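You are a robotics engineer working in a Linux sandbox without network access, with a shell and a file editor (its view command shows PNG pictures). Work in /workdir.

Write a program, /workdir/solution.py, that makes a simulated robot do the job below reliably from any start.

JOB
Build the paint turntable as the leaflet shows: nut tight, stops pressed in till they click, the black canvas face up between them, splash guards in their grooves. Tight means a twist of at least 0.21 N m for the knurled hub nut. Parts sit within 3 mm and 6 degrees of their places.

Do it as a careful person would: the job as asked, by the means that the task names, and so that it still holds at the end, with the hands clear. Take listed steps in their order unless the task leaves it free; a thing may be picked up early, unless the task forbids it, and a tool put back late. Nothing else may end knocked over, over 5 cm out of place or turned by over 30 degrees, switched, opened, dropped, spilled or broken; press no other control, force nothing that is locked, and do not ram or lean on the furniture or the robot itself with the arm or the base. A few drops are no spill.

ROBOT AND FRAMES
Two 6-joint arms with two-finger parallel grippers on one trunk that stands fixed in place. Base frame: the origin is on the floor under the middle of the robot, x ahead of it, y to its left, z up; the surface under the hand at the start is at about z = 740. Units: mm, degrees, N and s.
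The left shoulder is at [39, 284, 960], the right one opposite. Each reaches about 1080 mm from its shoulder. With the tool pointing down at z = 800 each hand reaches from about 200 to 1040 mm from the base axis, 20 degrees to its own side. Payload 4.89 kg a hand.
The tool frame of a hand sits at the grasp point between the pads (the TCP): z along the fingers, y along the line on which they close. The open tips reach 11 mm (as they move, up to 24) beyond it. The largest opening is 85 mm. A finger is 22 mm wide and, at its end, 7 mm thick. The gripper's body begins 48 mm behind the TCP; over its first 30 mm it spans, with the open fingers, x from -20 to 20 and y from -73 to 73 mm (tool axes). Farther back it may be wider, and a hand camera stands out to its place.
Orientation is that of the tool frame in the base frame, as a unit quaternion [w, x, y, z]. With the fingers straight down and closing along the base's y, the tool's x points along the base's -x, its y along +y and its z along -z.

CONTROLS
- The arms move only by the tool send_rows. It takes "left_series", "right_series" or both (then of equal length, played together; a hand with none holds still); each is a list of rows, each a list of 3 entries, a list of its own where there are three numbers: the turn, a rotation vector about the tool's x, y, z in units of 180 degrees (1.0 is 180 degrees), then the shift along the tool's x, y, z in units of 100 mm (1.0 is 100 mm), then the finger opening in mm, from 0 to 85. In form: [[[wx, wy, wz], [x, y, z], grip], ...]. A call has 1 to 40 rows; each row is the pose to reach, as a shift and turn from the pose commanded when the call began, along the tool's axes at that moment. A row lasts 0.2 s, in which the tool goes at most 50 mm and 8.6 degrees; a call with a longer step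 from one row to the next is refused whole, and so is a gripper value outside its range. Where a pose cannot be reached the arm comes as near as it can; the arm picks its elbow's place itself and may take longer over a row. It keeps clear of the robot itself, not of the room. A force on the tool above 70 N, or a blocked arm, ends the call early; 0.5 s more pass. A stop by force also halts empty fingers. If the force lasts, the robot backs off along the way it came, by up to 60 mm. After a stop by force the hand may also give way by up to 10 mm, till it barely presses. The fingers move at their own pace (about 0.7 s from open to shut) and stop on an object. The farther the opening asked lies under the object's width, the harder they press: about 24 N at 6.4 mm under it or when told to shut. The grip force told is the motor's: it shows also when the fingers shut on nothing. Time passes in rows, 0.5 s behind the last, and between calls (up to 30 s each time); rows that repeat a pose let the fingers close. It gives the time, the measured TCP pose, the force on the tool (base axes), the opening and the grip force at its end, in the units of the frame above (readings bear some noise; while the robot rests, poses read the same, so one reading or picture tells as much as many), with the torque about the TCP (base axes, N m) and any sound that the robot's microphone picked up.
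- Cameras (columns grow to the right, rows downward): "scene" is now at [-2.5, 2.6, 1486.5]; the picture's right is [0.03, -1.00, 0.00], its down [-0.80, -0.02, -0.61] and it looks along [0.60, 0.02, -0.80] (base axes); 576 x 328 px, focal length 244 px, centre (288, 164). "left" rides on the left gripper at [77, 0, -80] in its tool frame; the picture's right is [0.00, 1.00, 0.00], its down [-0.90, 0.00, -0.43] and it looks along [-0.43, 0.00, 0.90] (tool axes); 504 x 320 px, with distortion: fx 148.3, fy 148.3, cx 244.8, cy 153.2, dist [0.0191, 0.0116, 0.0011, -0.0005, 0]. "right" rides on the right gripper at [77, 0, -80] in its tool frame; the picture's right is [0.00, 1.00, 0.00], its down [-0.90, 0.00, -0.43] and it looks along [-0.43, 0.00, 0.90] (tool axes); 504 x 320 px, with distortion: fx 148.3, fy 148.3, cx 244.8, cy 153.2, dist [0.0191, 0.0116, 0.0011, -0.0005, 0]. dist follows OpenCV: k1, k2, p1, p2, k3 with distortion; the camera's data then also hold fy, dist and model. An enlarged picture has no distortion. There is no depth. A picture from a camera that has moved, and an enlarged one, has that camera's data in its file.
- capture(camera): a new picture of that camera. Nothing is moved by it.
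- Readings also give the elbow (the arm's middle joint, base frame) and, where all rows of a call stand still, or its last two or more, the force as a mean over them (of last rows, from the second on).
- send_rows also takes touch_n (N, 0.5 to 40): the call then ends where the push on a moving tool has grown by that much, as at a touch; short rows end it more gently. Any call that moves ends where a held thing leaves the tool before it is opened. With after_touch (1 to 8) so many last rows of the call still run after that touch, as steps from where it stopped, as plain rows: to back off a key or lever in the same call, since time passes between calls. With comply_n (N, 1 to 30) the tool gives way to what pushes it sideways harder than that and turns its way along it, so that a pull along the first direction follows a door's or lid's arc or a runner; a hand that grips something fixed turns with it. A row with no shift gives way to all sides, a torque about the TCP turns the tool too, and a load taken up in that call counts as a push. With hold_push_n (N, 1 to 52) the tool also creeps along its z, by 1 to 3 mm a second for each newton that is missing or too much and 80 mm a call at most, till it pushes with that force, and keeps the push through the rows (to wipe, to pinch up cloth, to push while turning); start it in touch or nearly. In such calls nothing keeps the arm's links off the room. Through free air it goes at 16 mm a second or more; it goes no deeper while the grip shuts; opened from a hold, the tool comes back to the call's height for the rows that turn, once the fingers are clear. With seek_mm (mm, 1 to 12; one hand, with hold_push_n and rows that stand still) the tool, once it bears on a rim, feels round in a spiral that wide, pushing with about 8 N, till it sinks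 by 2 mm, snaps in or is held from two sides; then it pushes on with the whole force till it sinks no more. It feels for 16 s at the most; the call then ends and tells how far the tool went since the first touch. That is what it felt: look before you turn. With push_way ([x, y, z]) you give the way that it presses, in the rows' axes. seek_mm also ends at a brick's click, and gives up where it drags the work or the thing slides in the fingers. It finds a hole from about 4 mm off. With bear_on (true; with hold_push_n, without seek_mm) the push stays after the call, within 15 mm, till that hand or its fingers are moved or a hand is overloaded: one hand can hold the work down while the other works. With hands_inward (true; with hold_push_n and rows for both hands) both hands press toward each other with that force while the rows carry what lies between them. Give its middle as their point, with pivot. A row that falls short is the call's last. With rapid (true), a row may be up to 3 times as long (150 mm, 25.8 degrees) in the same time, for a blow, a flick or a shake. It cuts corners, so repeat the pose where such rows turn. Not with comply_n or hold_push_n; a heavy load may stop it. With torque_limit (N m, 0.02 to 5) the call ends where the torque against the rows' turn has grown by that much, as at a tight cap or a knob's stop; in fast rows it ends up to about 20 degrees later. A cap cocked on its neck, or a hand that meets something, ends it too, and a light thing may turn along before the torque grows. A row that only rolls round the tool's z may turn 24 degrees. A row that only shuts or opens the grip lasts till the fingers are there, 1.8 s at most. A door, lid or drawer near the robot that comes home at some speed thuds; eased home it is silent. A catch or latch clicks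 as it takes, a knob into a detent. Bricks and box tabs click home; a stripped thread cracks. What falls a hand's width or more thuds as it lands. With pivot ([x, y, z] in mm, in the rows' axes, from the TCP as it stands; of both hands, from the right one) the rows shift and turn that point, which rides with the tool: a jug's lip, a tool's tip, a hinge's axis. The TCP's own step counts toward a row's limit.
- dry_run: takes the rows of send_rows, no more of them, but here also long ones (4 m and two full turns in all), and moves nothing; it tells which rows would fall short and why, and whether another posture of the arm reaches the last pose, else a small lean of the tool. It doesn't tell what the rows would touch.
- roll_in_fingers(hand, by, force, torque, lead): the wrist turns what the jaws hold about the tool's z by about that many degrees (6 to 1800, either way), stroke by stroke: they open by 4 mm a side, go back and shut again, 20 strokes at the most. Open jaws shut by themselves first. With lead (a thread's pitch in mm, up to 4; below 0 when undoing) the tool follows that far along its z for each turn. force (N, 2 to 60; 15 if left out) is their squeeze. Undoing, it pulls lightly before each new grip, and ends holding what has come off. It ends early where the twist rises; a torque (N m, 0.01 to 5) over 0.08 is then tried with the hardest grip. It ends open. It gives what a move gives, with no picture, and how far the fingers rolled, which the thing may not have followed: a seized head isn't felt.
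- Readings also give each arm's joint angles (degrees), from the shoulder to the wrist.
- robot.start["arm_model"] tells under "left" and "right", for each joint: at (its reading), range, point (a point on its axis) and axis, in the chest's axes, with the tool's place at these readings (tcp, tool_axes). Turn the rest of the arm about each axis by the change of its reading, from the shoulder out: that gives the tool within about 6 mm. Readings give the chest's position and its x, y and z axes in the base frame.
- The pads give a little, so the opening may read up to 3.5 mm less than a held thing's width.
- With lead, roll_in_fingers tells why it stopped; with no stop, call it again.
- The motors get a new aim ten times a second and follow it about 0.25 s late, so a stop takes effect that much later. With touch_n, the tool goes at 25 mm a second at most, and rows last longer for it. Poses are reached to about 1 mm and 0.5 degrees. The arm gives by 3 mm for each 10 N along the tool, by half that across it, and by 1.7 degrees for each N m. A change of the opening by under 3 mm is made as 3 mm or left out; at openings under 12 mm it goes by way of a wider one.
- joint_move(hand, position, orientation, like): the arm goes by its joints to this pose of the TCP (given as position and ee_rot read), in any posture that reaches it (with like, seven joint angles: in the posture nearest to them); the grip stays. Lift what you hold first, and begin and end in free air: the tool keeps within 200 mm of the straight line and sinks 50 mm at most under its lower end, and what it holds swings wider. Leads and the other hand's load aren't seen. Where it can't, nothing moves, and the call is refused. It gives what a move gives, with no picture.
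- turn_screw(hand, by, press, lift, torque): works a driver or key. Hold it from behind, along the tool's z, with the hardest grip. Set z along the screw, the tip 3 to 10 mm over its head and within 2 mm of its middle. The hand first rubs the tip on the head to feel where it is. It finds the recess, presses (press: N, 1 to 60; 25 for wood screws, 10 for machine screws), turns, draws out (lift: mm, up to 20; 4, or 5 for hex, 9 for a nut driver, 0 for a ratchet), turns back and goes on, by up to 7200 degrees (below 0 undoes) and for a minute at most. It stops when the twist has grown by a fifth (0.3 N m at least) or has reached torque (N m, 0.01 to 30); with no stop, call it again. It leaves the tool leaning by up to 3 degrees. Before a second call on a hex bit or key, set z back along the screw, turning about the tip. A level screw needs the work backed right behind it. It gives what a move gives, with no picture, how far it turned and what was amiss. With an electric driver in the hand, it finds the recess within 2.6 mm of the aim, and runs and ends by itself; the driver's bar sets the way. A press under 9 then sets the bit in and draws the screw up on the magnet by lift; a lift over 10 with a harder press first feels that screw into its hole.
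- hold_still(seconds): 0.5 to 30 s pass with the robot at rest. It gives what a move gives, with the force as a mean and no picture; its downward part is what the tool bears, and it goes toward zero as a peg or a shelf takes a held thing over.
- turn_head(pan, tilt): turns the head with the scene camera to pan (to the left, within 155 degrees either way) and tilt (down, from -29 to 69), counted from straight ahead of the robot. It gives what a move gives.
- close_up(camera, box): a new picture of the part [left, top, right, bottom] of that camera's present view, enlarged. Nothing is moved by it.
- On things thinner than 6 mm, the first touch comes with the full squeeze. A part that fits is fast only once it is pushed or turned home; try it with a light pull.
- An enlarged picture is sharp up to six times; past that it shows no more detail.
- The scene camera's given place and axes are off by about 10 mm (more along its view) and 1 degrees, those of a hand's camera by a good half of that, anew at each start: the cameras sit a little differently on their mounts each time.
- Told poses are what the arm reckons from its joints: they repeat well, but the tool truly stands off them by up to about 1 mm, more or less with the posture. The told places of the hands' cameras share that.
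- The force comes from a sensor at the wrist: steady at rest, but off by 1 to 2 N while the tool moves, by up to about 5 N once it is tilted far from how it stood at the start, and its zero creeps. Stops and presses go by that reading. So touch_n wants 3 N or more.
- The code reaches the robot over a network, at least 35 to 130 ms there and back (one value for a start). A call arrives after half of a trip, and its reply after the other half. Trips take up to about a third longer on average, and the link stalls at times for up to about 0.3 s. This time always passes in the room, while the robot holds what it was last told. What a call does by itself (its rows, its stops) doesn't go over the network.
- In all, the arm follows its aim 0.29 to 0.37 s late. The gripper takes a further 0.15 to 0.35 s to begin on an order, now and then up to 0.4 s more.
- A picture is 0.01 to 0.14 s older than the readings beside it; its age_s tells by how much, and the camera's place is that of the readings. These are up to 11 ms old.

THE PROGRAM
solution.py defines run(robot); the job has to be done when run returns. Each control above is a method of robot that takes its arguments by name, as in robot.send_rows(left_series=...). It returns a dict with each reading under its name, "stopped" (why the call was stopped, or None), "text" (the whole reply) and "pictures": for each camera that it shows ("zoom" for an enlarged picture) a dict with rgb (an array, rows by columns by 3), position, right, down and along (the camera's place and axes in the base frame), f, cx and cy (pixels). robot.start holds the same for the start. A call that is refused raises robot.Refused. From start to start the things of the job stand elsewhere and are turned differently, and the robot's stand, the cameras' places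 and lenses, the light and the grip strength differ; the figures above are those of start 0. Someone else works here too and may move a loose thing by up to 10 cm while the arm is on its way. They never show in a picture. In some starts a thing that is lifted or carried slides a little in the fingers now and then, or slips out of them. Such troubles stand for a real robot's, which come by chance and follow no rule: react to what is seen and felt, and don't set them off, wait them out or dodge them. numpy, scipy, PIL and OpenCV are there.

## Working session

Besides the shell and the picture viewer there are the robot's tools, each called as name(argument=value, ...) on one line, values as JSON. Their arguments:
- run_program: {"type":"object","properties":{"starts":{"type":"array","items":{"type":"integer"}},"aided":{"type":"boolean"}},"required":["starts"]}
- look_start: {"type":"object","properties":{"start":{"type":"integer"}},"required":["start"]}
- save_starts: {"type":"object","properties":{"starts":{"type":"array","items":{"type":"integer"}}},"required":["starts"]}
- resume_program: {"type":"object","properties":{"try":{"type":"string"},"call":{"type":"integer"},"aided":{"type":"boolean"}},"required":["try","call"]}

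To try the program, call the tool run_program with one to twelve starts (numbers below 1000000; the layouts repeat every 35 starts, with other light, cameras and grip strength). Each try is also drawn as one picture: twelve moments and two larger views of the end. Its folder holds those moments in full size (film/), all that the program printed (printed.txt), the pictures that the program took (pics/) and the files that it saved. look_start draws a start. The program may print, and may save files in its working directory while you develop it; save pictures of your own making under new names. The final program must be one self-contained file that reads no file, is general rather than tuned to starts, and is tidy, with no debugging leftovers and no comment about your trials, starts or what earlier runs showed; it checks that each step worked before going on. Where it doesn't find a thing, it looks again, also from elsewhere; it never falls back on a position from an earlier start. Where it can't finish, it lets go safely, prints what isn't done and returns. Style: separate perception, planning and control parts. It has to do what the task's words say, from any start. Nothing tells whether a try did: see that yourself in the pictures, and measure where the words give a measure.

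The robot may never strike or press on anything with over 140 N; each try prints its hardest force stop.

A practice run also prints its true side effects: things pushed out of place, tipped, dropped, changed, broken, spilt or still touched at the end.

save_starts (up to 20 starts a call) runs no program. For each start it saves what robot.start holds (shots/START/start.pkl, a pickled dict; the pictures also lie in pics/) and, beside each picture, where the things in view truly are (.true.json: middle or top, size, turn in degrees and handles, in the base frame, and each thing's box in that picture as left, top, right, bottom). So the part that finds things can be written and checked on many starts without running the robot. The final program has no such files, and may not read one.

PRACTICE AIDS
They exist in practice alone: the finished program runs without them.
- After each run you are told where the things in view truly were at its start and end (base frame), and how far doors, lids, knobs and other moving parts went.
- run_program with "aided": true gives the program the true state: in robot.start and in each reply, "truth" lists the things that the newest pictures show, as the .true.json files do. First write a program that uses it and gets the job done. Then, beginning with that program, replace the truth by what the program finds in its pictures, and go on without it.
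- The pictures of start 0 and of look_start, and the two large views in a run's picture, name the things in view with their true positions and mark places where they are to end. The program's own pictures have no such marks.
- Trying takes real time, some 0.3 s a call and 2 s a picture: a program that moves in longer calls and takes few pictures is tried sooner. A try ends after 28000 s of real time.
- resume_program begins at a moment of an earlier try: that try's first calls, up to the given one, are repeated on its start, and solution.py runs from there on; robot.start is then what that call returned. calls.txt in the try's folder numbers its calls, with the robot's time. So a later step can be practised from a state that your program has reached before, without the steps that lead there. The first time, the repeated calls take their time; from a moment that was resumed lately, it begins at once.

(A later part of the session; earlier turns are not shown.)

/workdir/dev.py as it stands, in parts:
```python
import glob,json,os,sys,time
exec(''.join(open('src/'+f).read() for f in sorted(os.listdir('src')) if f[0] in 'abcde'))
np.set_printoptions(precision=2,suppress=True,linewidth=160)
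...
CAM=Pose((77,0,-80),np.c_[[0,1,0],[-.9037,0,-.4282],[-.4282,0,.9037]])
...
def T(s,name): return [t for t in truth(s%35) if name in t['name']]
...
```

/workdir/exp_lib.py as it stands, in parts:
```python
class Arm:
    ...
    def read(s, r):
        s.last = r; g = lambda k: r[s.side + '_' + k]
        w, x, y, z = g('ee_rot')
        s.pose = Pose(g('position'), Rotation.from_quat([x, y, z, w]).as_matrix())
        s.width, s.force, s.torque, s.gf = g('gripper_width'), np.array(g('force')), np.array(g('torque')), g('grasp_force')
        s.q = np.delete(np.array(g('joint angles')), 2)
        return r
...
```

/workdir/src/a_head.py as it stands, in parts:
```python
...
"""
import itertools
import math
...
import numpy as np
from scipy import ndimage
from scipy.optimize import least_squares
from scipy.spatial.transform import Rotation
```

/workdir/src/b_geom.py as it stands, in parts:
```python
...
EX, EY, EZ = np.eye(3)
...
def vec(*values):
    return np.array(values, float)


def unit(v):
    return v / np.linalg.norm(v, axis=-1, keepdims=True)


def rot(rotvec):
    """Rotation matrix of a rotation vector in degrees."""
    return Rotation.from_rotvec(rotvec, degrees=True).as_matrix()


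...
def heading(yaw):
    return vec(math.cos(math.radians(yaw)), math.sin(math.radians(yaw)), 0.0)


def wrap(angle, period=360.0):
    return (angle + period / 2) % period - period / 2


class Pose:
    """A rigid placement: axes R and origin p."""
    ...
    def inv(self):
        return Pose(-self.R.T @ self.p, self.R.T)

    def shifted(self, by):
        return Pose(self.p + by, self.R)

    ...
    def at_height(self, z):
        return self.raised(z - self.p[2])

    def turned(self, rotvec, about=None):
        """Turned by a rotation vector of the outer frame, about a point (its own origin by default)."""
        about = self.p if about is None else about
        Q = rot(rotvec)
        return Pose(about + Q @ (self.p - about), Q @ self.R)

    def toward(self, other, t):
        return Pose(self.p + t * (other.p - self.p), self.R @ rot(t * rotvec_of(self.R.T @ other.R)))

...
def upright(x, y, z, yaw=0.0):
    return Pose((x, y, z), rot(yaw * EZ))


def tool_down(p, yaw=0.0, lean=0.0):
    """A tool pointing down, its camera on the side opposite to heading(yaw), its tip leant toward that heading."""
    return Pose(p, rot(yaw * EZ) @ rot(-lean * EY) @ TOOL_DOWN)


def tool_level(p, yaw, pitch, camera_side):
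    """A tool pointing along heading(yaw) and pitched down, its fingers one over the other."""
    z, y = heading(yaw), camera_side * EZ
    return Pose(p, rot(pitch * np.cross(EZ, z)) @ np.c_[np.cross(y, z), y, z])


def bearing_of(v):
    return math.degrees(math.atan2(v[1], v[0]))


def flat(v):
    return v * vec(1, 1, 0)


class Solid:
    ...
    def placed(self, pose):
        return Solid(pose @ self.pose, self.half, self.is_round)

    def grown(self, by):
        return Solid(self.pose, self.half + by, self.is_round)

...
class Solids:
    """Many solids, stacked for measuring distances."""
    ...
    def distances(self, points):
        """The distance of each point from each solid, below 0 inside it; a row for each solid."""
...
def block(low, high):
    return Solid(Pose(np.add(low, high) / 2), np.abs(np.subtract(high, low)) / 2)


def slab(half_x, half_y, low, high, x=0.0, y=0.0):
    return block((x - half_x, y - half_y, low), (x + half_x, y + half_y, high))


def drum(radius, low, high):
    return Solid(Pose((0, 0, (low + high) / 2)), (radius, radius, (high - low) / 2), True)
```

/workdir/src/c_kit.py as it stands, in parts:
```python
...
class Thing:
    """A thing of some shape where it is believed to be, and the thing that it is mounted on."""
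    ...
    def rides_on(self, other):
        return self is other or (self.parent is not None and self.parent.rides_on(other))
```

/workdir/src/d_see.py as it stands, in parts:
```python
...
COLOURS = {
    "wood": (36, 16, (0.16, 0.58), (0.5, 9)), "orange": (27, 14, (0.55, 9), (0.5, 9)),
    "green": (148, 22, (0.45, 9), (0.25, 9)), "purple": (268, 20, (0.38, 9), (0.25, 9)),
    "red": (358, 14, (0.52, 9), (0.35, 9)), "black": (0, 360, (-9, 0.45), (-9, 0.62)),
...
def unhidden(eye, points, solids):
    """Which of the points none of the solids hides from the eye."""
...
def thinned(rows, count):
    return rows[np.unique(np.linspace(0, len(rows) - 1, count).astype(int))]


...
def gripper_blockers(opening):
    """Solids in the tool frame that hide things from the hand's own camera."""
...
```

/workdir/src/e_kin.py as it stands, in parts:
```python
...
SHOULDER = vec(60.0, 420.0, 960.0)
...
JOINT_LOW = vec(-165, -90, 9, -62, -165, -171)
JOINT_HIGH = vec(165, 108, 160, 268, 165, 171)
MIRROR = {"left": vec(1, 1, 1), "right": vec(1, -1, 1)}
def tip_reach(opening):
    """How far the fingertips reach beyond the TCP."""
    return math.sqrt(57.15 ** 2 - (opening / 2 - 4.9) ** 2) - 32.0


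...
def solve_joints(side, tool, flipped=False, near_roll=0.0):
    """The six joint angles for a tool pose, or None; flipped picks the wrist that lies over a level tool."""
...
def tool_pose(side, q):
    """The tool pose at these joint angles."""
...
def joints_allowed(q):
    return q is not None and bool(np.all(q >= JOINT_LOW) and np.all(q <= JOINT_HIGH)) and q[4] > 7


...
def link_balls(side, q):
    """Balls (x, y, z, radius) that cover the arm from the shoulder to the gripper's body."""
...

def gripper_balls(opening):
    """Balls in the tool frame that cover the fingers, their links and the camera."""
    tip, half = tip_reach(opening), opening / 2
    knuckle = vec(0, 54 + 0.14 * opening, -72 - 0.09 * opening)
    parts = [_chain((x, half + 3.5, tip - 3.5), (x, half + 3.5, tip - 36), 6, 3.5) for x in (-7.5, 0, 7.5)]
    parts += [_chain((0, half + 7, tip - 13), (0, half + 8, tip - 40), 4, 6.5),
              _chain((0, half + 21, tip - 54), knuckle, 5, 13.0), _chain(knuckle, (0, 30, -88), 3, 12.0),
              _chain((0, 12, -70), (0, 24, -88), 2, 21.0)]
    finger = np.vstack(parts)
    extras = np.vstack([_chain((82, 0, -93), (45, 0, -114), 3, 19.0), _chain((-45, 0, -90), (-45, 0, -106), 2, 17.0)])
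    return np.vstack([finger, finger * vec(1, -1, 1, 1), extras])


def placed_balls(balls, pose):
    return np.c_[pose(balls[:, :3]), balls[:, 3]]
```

```bash
cd /workdir && sed -i 's/"orange": (27, 14, (0.55, 9)/"orange": (27, 14, (0.47, 9)/; s/"green": (148, 22, (0.45, 9)/"green": (148, 22, (0.36, 9)/; s/"purple": (268, 20, (0.38, 9)/"purple": (268, 22, (0.32, 9)/' src/d_see.py && cat > src/f_plan.py <<'EOF'
# ======================================================================================
# Planning: the bench as it is known, free paths, grasps and viewpoints
# ======================================================================================

PARKED = {"left": tool_down((400, 450, 1050)), "right": tool_down((400, -450, 1150))}
HAND_CAMERA = Pose((77, 0, -80), rot(-25.35 * EY) @ rot(90 * EZ))
LINK_MARGIN, ARM_MARGIN, TRAVEL_MARGIN = 12.0, 10.0, 14.0


class Setback(Exception):
    """A step went wrong in a way that is worth another try."""


class Bench:
    """The things found so far and the holders they came in."""

    def __init__(self):
        self.things, self.holders = [], []
        self.base = self.leaflet = None

    def all(self, shape):
        return [t for t in self.things if t.shape is shape]

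    def solids(self, without=()):
        things = [t for t in (self.base, self.leaflet, *self.things) if t and t not in without]
        return [s for t in things for s in t.solids()] + self.holders

    def obstacles(self, without=()):
        """The solids, the table, and the ground behind the leaflet, which no camera surveys."""
        behind = [slab(216, 152, -150, 6).placed(LEAFLET.solids[0].pose).grown(4),
                  block((-250, -600, 0), (250, -150, 275)), block((250, -600, 0), (700, -50, 200))]
        table = block((150, -1500, TABLE_Z - 100), (2000, 1500, TABLE_Z))
        return [table, *(s.placed(self.leaflet.pose) for s in behind), *self.solids(without)]

    def move(self, thing, pose):
        """Puts a thing at a pose, with all that is mounted on it."""
        change = pose @ thing.pose.inv()
        for rider in {thing, *(t for t in self.things if t.rides_on(thing))}:
            rider.pose = change @ rider.pose

    def add_holders(self):
        """Adds the strips, the rack and the block in which the small parts, guards and canvas stand."""
        for shape, beyond, half_width, top in ((WASHER, 22, 17, 6), (STOP, 30, 17, 14), (GUARD, 20, 68, 28)):
            places = np.array([t.pose.p for t in self.all(shape)])
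            first, last = max(itertools.product(places, places), key=lambda pair: np.linalg.norm(pair[0] - pair[1]))
            row = upright(*(first + last)[:2] / 2, TABLE_Z, bearing_of(last - first))
            self.holders.append(slab(np.linalg.norm(last - first) / 2 + beyond, half_width, 0, top).placed(row))
        self.holders += [drum(7, -18, 0).placed(t.pose) for t in self.all(WASHER)]
        self.holders += [slab(x, y, -40, 0).placed(self.all(CANVAS)[0].pose) for x, y in ((72, 33), (33, 72))]


def arm_balls(side, q, opening):
    return np.vstack([link_balls(side, q), placed_balls(gripper_balls(opening), tool_pose(side, q))])


def load_balls(shape, pose_in_tool):
    points = np.vstack([thinned(shape.edges, 90)[:, :3], shape.edges[shape.edges[:, 2].argmin(), :3]])
    points = np.vstack([points, *(s.pose(-s.half[2] * EZ) for s in shape.solids)])
    return np.c_[pose_in_tool(points), np.zeros(len(points))]


def hand_balls(opening, shape=None, pose_in_tool=None):
    """Balls in the tool frame that cover the gripper and what it holds."""
    return np.vstack([gripper_balls(opening), *([load_balls(shape, pose_in_tool)] if shape else [])])


class Space:
    """The room that one arm has between solids and the balls of the other arm."""

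    def __init__(self, side, solids, other_arm):
        self.side, self.solid_list, self.solids, self.other_arm = side, solids, Solids(solids), other_arm

    def gaps(self, q, body):
        """How far the arm with this hand keeps from each solid, and from the other arm."""
        links = link_balls(self.side, q) + vec(0, 0, 0, LINK_MARGIN)
        balls = np.vstack([links, placed_balls(body, tool_pose(self.side, q))])
        apart = cdist(balls[:, :3], self.other_arm[:, :3]) - balls[:, 3:] - self.other_arm[:, 3]
        return np.r_[(self.solids.distances(balls[:, :3]) - balls[:, 3]).min(axis=1), apart.min() - ARM_MARGIN]

    def joints(self, tool):
        q = solve_joints(self.side, tool)
        return q if joints_allowed(q) else None

    def cost(self, tool, body, least_gap=-0.4):
        """How cramped a tool pose is; infinite if it is out of reach or touches something."""
        q = self.joints(tool)
        if q is None:
            return math.inf
        gaps = self.gaps(q, body)
        if gaps.min() < least_gap:
            return math.inf
        room = np.r_[q - JOINT_LOW, JOINT_HIGH - q]
        return np.exp(-gaps / 7).sum() + 0.7 * np.exp(-room / 9).sum() + 0.1 * (q[5] / 90) ** 2

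    def line_cost(self, tools, body, least_gap=-0.4):
        """The mean cost along straight moves through some tool poses."""
        costs = [self.cost(tools[0], body, least_gap)]
        for a, b in zip(tools, tools[1:]):
            count = max(1, math.ceil(a.gap(b)[0] / 22))
            for k in range(count):
                if costs[-1] < math.inf:
                    costs.append(self.cost(a.toward(b, (k + 1) / count), body, least_gap))
            if costs[-1] == math.inf or np.abs(self.joints(a) - self.joints(b)).max() > 60:
                return math.inf
        return np.mean(costs)

    def raised(self, tool, z):
        """Joint angles with the tool as it is turned but at a height, drawn toward the shoulder as reach requires."""
        inward = unit(flat(SHOULDER * MIRROR[self.side] - tool.p))
        options = (self.joints(tool.at_height(max(z, tool.p[2])).shifted(10 * k * inward)) for k in range(25))
        return next((q for q in options if q is not None), None)

    def route(self, start, goal, body, upside=None):
        """Joint angles to pass on the way to a tool pose; upside is the tool's direction that has to stay up."""
        end, here = self.joints(goal), tool_pose(self.side, start)
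        if end is None:
            raise Setback(f"the {self.side} arm does not reach {goal.p.round()}")
        ends = np.minimum(self.gaps(start, body), self.gaps(end, body))

        def free(a, b, margin):
            count = 2 + int(np.abs((b - a) * vec(1, 1, 0.7, 0.4, 0.4, 0.2)).sum() / 1.2)
            for t in sorted(np.linspace(0, 1, count), key=lambda t: (t * 7.3) % 1):
                q = a + t * (b - a)
                if np.any(self.gaps(q, body) < np.minimum(margin, ends - 1.0)):
                    return False
                if upside is not None and (tool_pose(self.side, q).R @ upside)[2] < 0.85:
                    return False
            return True

        heights = [z for z in range(int(min(here.p[2], goal.p[2])) + 30, 1300, 35)]
        lifts = [[self.raised(here, z), self.raised(goal, z)] for z in heights]
        detours = [[a, self.joints(here.toward(goal, 0.5).shifted(vec(dx, dy, 0)).at_height(z)), b]
                   for (a, b), z in zip(lifts[2::2], heights[2::2]) for dx in (0, -150) for dy in (150, -150, 0)]
        for margin in (TRAVEL_MARGIN, TRAVEL_MARGIN / 3):
            for vias in ([], *lifts, *detours):
                stations = [start, *vias, end]
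                if all(q is not None for q in vias) and all(free(a, b, margin) for a, b in zip(stations, stations[1:])):
                    return stations[1:]
        raise Setback(f"no free path for the {self.side} arm to {goal.p.round()}")

    def seen_share(self, tool, points, opening, carried=()):
        """The share of the points that the hand's camera would see from a tool pose."""
        camera = tool @ HAND_CAMERA
        q = camera.inv()(points)
        inside = (np.abs(q[:, 0]) < 1.4 * q[:, 2]) & (np.abs(q[:, 1]) < 0.9 * q[:, 2])
        own = [s.placed(tool) for s in (*gripper_blockers(opening), *carried)]
        return (inside & unhidden(camera.p, points, [*own, *self.solid_list])).mean()

    def viewpoint(self, tools, points, body, opening, carried=()):
        """Of some tool poses, the earlier ones preferred, a free one that shows the points well."""
        best, best_score = None, -math.inf
        for rank, tool in enumerate(tools):
            score = self.seen_share(tool, points, opening, carried) - 0.3 * rank / len(tools)
            if score > best_score:
                score -= 0.05 * self.cost(tool, body, 8.0)
                if score > best_score:
                    best, best_score = tool, score
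        if best is None:
            raise Setback(f"no free viewpoint for the {self.side} hand")
        return best


def poses_around(tool):
    """Poses near a tool pose and turned like it, the nearest first."""
    shifts = [vec(x, y, z) for x in range(-30, 151, 30) for y in (0, 40, -40, 75, -75) for z in (0, 35, 70)]
    ahead = upright(0, 0, 0, bearing_of(-tool.R[:, 0])).R
    return [tool.shifted(ahead @ s) for s in sorted(shifts, key=np.linalg.norm)]


def poses_over(point, height, yaw=0.0):
    """Tool poses whose camera looks at a point from about a height above it, the plainest first."""
    options = itertools.product(range(0, 360, 30), (0, 15, 30), (0, 40, 90))
    poses = []
    for turn, lean, more in sorted(options, key=lambda o: abs(wrap(o[0])) / 60 + o[1] / 12 + o[2] / 50):
        tool = tool_down((0, 0, 0), yaw + turn, lean)
        camera = point - (height + more) * (tool.R @ unit(vec(-0.14, 0, 1)))
        poses.append(tool.shifted(camera - tool(HAND_CAMERA.p)))
    return poses


class Grasp:
    """A way to hold a thing: the tool's pose in the thing's frame as it closes, and once it has lifted."""

    def __init__(self, tool, width, wide, back, cost=0.0, lifted=None):
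        self.tool, self.width, self.wide, self.back, self.cost = tool, width, wide, back, cost
        self.lifted = lifted or tool


def tips_at(point, tool, width):
    """The tool so shifted that its fingertips, shut on this width, end at a point."""
    return Pose(point - tool.R[:, 2] * tip_reach(width), tool.R)


def round_grasps(width, tips, leans, rise):
    return [Grasp(tips_at((tips + 11 * abs(math.sin(math.radians(lean)))) * EZ, tool_down(EZ, yaw, lean), width),
                  width, width + gap, rise * EZ, abs(lean) / 25 + (13 - gap) / 10)
            for yaw in range(0, 360, 15) for lean in leans for gap in (13, 7)]


def bar_grasps():
    grasps = []
    for yaw, offset, lean, roll in itertools.product((0, 180), (50, 65, 80, -50), (0, 10, 20, 30, 40), (0, 12, -12)):
        tool = tool_down(EZ, yaw, lean).turned(roll * EX)
        tips = (2 + 11 * math.sin(math.radians(lean)) + abs(roll) / 3) * EZ - offset * heading(yaw)
        lifted = tips_at(tips, tool_down(EZ, yaw, lean), 24)
        cost = lean / 50 + abs(roll) / 8 + abs(offset - 50) / 200
        grasps += [Grasp(tips_at(tips, tool, 24), 24, wide, -45 * tool.R[:, 2], cost + (38 - wide) / 10, lifted)
                   for wide in (38, 32)]
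    return grasps


def guard_grasps():
    return [Grasp(tips_at(71 * EZ - 17 * heading(yaw), tool_down(EZ, yaw, lean), 5), 5, 22, 50 * EZ, abs(lean) / 15)
            for yaw in (0, 180) for lean in (0, 12, -12)]


def canvas_grasps():
    """From the side near a corner, where the canvas overhangs its block; it swings level with the pads as it lifts."""
    grasps = []
    for edge, corner, skew, pitch, side in itertools.product(QUARTERS, (50, -50), range(-40, 41, 10),
                                                             (4, 8, 12, 16, 20), (1, -1)):
        tips, yaw = upright(0, 0, 0, edge)((-55, corner, 9)), edge + skew
        tool = tips_at(tips + pitch / 3 * EZ, tool_level(EZ, yaw, pitch, side), 18)
        grasps.append(Grasp(tool, 18, 52, -45 * heading(yaw), abs(skew) / 80 + pitch / 30,
                            tips_at(tips, tool_level(EZ, yaw, 0, side), 18)))
    return grasps


GRASPS = {WASHER: round_grasps(34, -5, (0,), 45), BEARING: round_grasps(40, 2, (0, 15, -15), 45),
          HUB: round_grasps(56, 6, (0, 15, -15, 30), 68), NUT: round_grasps(32, 2, (0, 15, -15), 45),
          STOP: round_grasps(26, 1.5, (0,), 45), ORANGE_BAR: bar_grasps(), GREEN_BAR: bar_grasps(),
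          GUARD: guard_grasps(), CANVAS: canvas_grasps()}


class Seat:
    """Where a thing belongs on its parent.

    poses are equally good and in the parent's frame; entry is how far above them the thing comes free, drop how far
    above them it is let go; marks are points of the parent that a camera has to see to tell where the seat is.
    """

    def __init__(self, parent, poses, entry, marks, drop=0.0, push=4.0):
        self.parent, self.poses, self.entry, self.marks, self.drop, self.push = parent, poses, entry, marks, drop, push

    def nearest(self, pose):
        return min((self.parent.pose @ p for p in self.poses), key=lambda p: sum(p.gap(pose)))


def any_turn(x, z):
    return [upright(x, 0, z, yaw) for yaw in range(0, 360, 15)]


def way_out(space, thing, grasp):
    """Tool poses that lift a grasped thing free: straight up, or else sideways first. None if there are none."""
    tool = thing.pose @ grasp.tool
    body = hand_balls(grasp.width, thing.shape, grasp.tool.inv())
    rise = {GUARD: 112.0, HUB: 35.0}.get(thing.shape, 45.0)
    first = tool.raised({GUARD: 25.0, STOP: 14.0}.get(thing.shape, 7.0))
    slides = [d * heading(yaw) for d in (15, 40, 70, 110) for yaw in range(0, 360, 30)]
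    for slide in (0 * EX, *slides):
        path = [first, first.shifted(slide), tool.shifted(slide).raised(rise)]
        if space.line_cost(path, body, 0.9) < math.inf:
            return path
    return None


def seat_cost(space, shape, grasp, seat, place):
    tool = place.raised(seat.drop) @ grasp.lifted
    away = tool.shifted(place.R @ grasp.back)
    return (space.line_cost([tool, tool.raised(seat.entry - seat.drop + 12)], gripper_balls(grasp.width))
            + 0.5 * space.line_cost([tool, away], gripper_balls(release_opening(shape, grasp))))


def release_opening(shape, grasp):
    return grasp.width + (12 if shape is CANVAS else 10)


def best_seat(space, shape, grasp, seat, places=None):
    """The cost of the best of a seat's poses for a grasp, and that pose."""
    places = places or [seat.parent.pose @ p for p in seat.poses]
    rough = [space.cost(p.raised(seat.drop) @ grasp.lifted, gripper_balls(grasp.width)) for p in places]
    options = [(seat_cost(space, shape, grasp, seat, places[k]), k) for k in np.argsort(rough)[:3] if rough[k] < math.inf]
    cost, k = min(options, default=(math.inf, 0))
    return cost, places[k]


def choose_grasp(spaces, thing, seat, places=None):
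    """The best (space, grasp, place) to move a thing to its seat with one grasp, or None."""
    options = []
    for space, bias in spaces:
        for grasp in GRASPS[thing.shape]:
            tool = thing.pose @ grasp.tool
            cost = space.cost(tool, gripper_balls(grasp.wide))
            if cost < math.inf:
                options.append((cost + bias + grasp.cost, len(options), space, grasp, tool))
    found = []
    for cost, _, space, grasp, tool in sorted(options):
        hover = tool.shifted(thing.pose.R @ grasp.back)
        cost += 0.5 * space.line_cost([tool, hover], gripper_balls(grasp.wide))
        if cost < math.inf:
            place_cost, place = best_seat(space, thing.shape, grasp, seat, places)
            if place_cost < math.inf and way_out(space, thing, grasp):
                cost += 1.5 * (1 - space.seen_share(hover, thing.pose(thing.shape.core), grasp.wide))
                found.append((cost + place_cost, len(found), space, grasp, place))
        if len(found) >= 14:
            break
    return min(found)[2:] if found else None


EOF
sed -i 's/^from scipy import ndimage$/from scipy.optimize import least_squares/; 0,/^from scipy.optimize import least_squares$/! s/^from scipy.optimize import least_squares$/from scipy.spatial.distance import cdist/; s/^import itertools$/import functools\nimport itertools/' src/a_head.py && sed -i 's/^def gripper_balls(opening):/@functools.lru_cache(maxsize=None)\ndef gripper_balls(opening):/' src/e_kin.py && cat src/a_head.py && sed -i "s/in 'abcde'/in 'abcdef'/" dev.py && cat > t7.py <<'EOF'
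exec(open('dev.py').read())
print(HAND_CAMERA.R, CAM.R)
OFF={}
def bench_of(s):
    b=Bench(); t=T(s,'primed')[0]['centre']; ox,oy=t[0]-1025,t[1]-20
    def th(shape,x,y,z,yaw=0): b.things.append(Thing(shape,upright(x,y,z,yaw))); return b.things[-1]
    t=T(s,'turntable base')[0]; b.base=Thing(BASE,upright(*t['centre'][:2],740,wrap(t['yaw'],90)))
    b.leaflet=Thing(LEAFLET,upright(714+ox,-262+oy,740))
    for y in (71,-1): th(WASHER,891+ox,y+oy,758)
    for x in (496,442,388,334): th(STOP,x+ox,85+oy,754)
    for y in (-103,-138,-173,-208): th(GUARD,410+ox,y+oy,746)
    th(CANVAS,1025+ox,20+oy,780)
    for sh,n in ((BEARING,'bearing'),(HUB,'turntable hub'),(NUT,'nut'),(ORANGE_BAR,'orange'),(GREEN_BAR,'green')):
        t=T(s,n)[0]; th(sh,*t['centre'][:2],740,t['yaw'])
    b.add_holders(); return b
def space(b,side,without=()):
    o='left' if side=='right' else 'right'
    return Space(side,b.obstacles(without),arm_balls(o,solve_joints(o,PARKED[o]),85))
def do(b,thing,seat,places=None):
    t0=time.time(); r=choose_grasp([(space(b,s,[thing]),0) for s in ('left','right')],thing,seat,places)
    if r is None: print('  !!',thing.shape.name,'NO PLAN',end=''); thing.pose=seat.parent.pose@seat.poses[0]; thing.parent=seat.parent; return
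    sp,g,place=r; tool=thing.pose@g.tool; out=way_out(sp,thing,g); body=hand_balls(g.width,thing.shape,g.lifted.inv())
    above=place.raised(seat.entry+12)@g.lifted
    try:
        r0=space(b,sp.side).route(solve_joints(sp.side,PARKED[sp.side]),tool.shifted(thing.pose.R@g.back),hand_balls(g.wide))
        r1=sp.route(sp.joints(out[-1]),above,body,g.lifted.R[2]); n='%d/%d'%(len(r0),len(r1))
    except Setback as e: n='!!'+str(e)
    lean=math.degrees(math.acos(-tool.R[2,2]))
    print(' | %s %s c%.1f l%d %s%s'%(thing.shape.name[:3],sp.side[0],g.cost,lean,n,' slide' if out[0].gap(out[1])[0] else ''),end='')
    if thing.shape is CANVAS: print(' yaw %d->%d cross %d j5 %d %d'%(bearing_of(tool.R[:,2]),bearing_of(above.R[:,2]),wrap(place.yaw,90),sp.joints(tool)[4],sp.joints(above)[4]),end='')
    thing.pose=place; thing.parent=seat.parent; return place
if __name__=='__main__':
  for s in [int(a) for a in sys.argv[1:]] or [0,1,2,3,5,6,7,8,9,10,11,12,13,14,15,16,17,18,19]:
    b=bench_of(s); print(s,end=''); t0=time.time(); B=b.base; one=lambda sh:b.all(sh)[0]
    do(b,b.all(WASHER)[0],Seat(B,any_turn(0,17),30,None,6)); do(b,one(BEARING),Seat(B,any_turn(0,19),28,None))
    H=one(HUB); do(b,H,Seat(B,[upright(0,0,30,y) for y in QUARTERS],17,None))
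    O,G=one(ORANGE_BAR),one(GREEN_BAR); do(b,O,Seat(H,[upright(0,0,24,y) for y in QUARTERS],33,None)); do(b,G,Seat(O,[upright(0,0,0,y) for y in (90,270)],33,None))
    do(b,b.all(WASHER)[1],Seat(H,any_turn(0,38),19,None,6)); do(b,one(NUT),Seat(H,any_turn(0,40),17,None,9))
    for st,(bar,x) in zip(b.all(STOP),((O,82),(O,-82),(G,82),(G,-82))): do(b,st,Seat(bar,any_turn(x,14),10,None,3))
    C=one(CANVAS); seat=Seat(H,[upright(0,0,48,y) for y in QUARTERS],16,None); sv=[t for t in b.things if t.rides_on(H)]
    P=[(t,t.pose) for t in sv]
    for t in sv: t.pose=t.pose.raised(-500)
    places=[upright(*B.pose.p[:2],818,y) for y in range(0,360,10)]
    do(b,C,seat,places)
    for t,p in P: t.pose=p
    C.pose=upright(*B.pose.p[:2],818,B.pose.yaw)
    for g,y in zip(b.all(GUARD),(0,270,90,180)): do(b,g,Seat(B,[upright(*(122.5*heading(y))[:2],17,y+k) for k in (90,270)],70,None))
    print('  %.0fs'%(time.time()-t0))
EOF
python t7.py 0 1 9
```

```text
"""Builds the paint turntable of the leaflet with two arms and their hand cameras.

Parts of this file: geometry, perception, planning, control, and the job's steps.
Units are mm, degrees, N and s; places are in the robot's base frame.
"""
import functools
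import itertools
import math

import cv2
import numpy as np
from scipy.optimize import least_squares
from scipy.spatial.distance import cdist
from scipy.spatial.transform import Rotation

[[ 0.   -0.9  -0.43]
 [ 1.    0.    0.  ]
 [ 0.   -0.43  0.9 ]] [[ 0.   -0.9  -0.43]
 [ 1.    0.    0.  ]
 [ 0.   -0.43  0.9 ]]
0 | was l c0.0 l0 1/1 | thr l c0.0 l0 1/3 | hub l c0.0 l0 1/3 | ora r c0.5 l20 1/3 | gre r c1.5 l12 3/3  !! washer NO PLAN | hub l c0.0 l0 1/3 | sto l c0.0 l0 1/3 | sto l c0.0 l0 1/3 | sto r c0.0 l0 1/3 | sto r c0.0 l0 1/3 | can l c0.8 l70 1/3 yaw -80->-100 cross -19 j5 21 14 | spl r c0.0 l0 1/1 | spl r c0.0 l0 1/1 | spl l c0.0 l0 1/3 | spl l c0.0 l0 1/3  22s
1  !! washer NO PLAN | thr l c0.0 l0 1/3 | hub l c0.0 l0 1/3 | ora r c1.7 l15 1/3 slide | gre r c1.6 l12 3/3 | was r c0.0 l0 1/1 | hub l c0.0 l0 1/3 | sto r c0.0 l0 1/3 | sto r c0.0 l0 1/3 | sto l c0.0 l0 1/3 | sto r c0.0 l0 1/3 | can l c0.8 l70 1/3 yaw -80->-110 cross -30 j5 22 11 | spl r c0.0 l0 1/1 | spl r c0.0 l0 1/1 | spl l c0.0 l0 1/3 | spl l c0.0 l0 1/3  23s
9  !! washer NO PLAN | thr l c0.6 l15 !!no free path for the left arm to [ 433. -354.  812.] | hub l c0.0 l0 1/3 | ora r c0.8 l29 1/3  !! green cross arm NO PLAN | was r c0.0 l0 1/1 | hub l c0.0 l0 1/3 | sto r c0.0 l0 1/3 | sto r c0.0 l0 1/3 | sto r c0.0 l0 1/3 | sto r c0.0 l0 1/3 | can l c0.8 l70 1/3 yaw -80->-110 cross -30 j5 22 14 | spl r c0.0 l0 1/1 | spl r c0.0 l0 1/1 | spl l c0.0 l0 1/3 | spl l c0.0 l0 1/3  39s
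```

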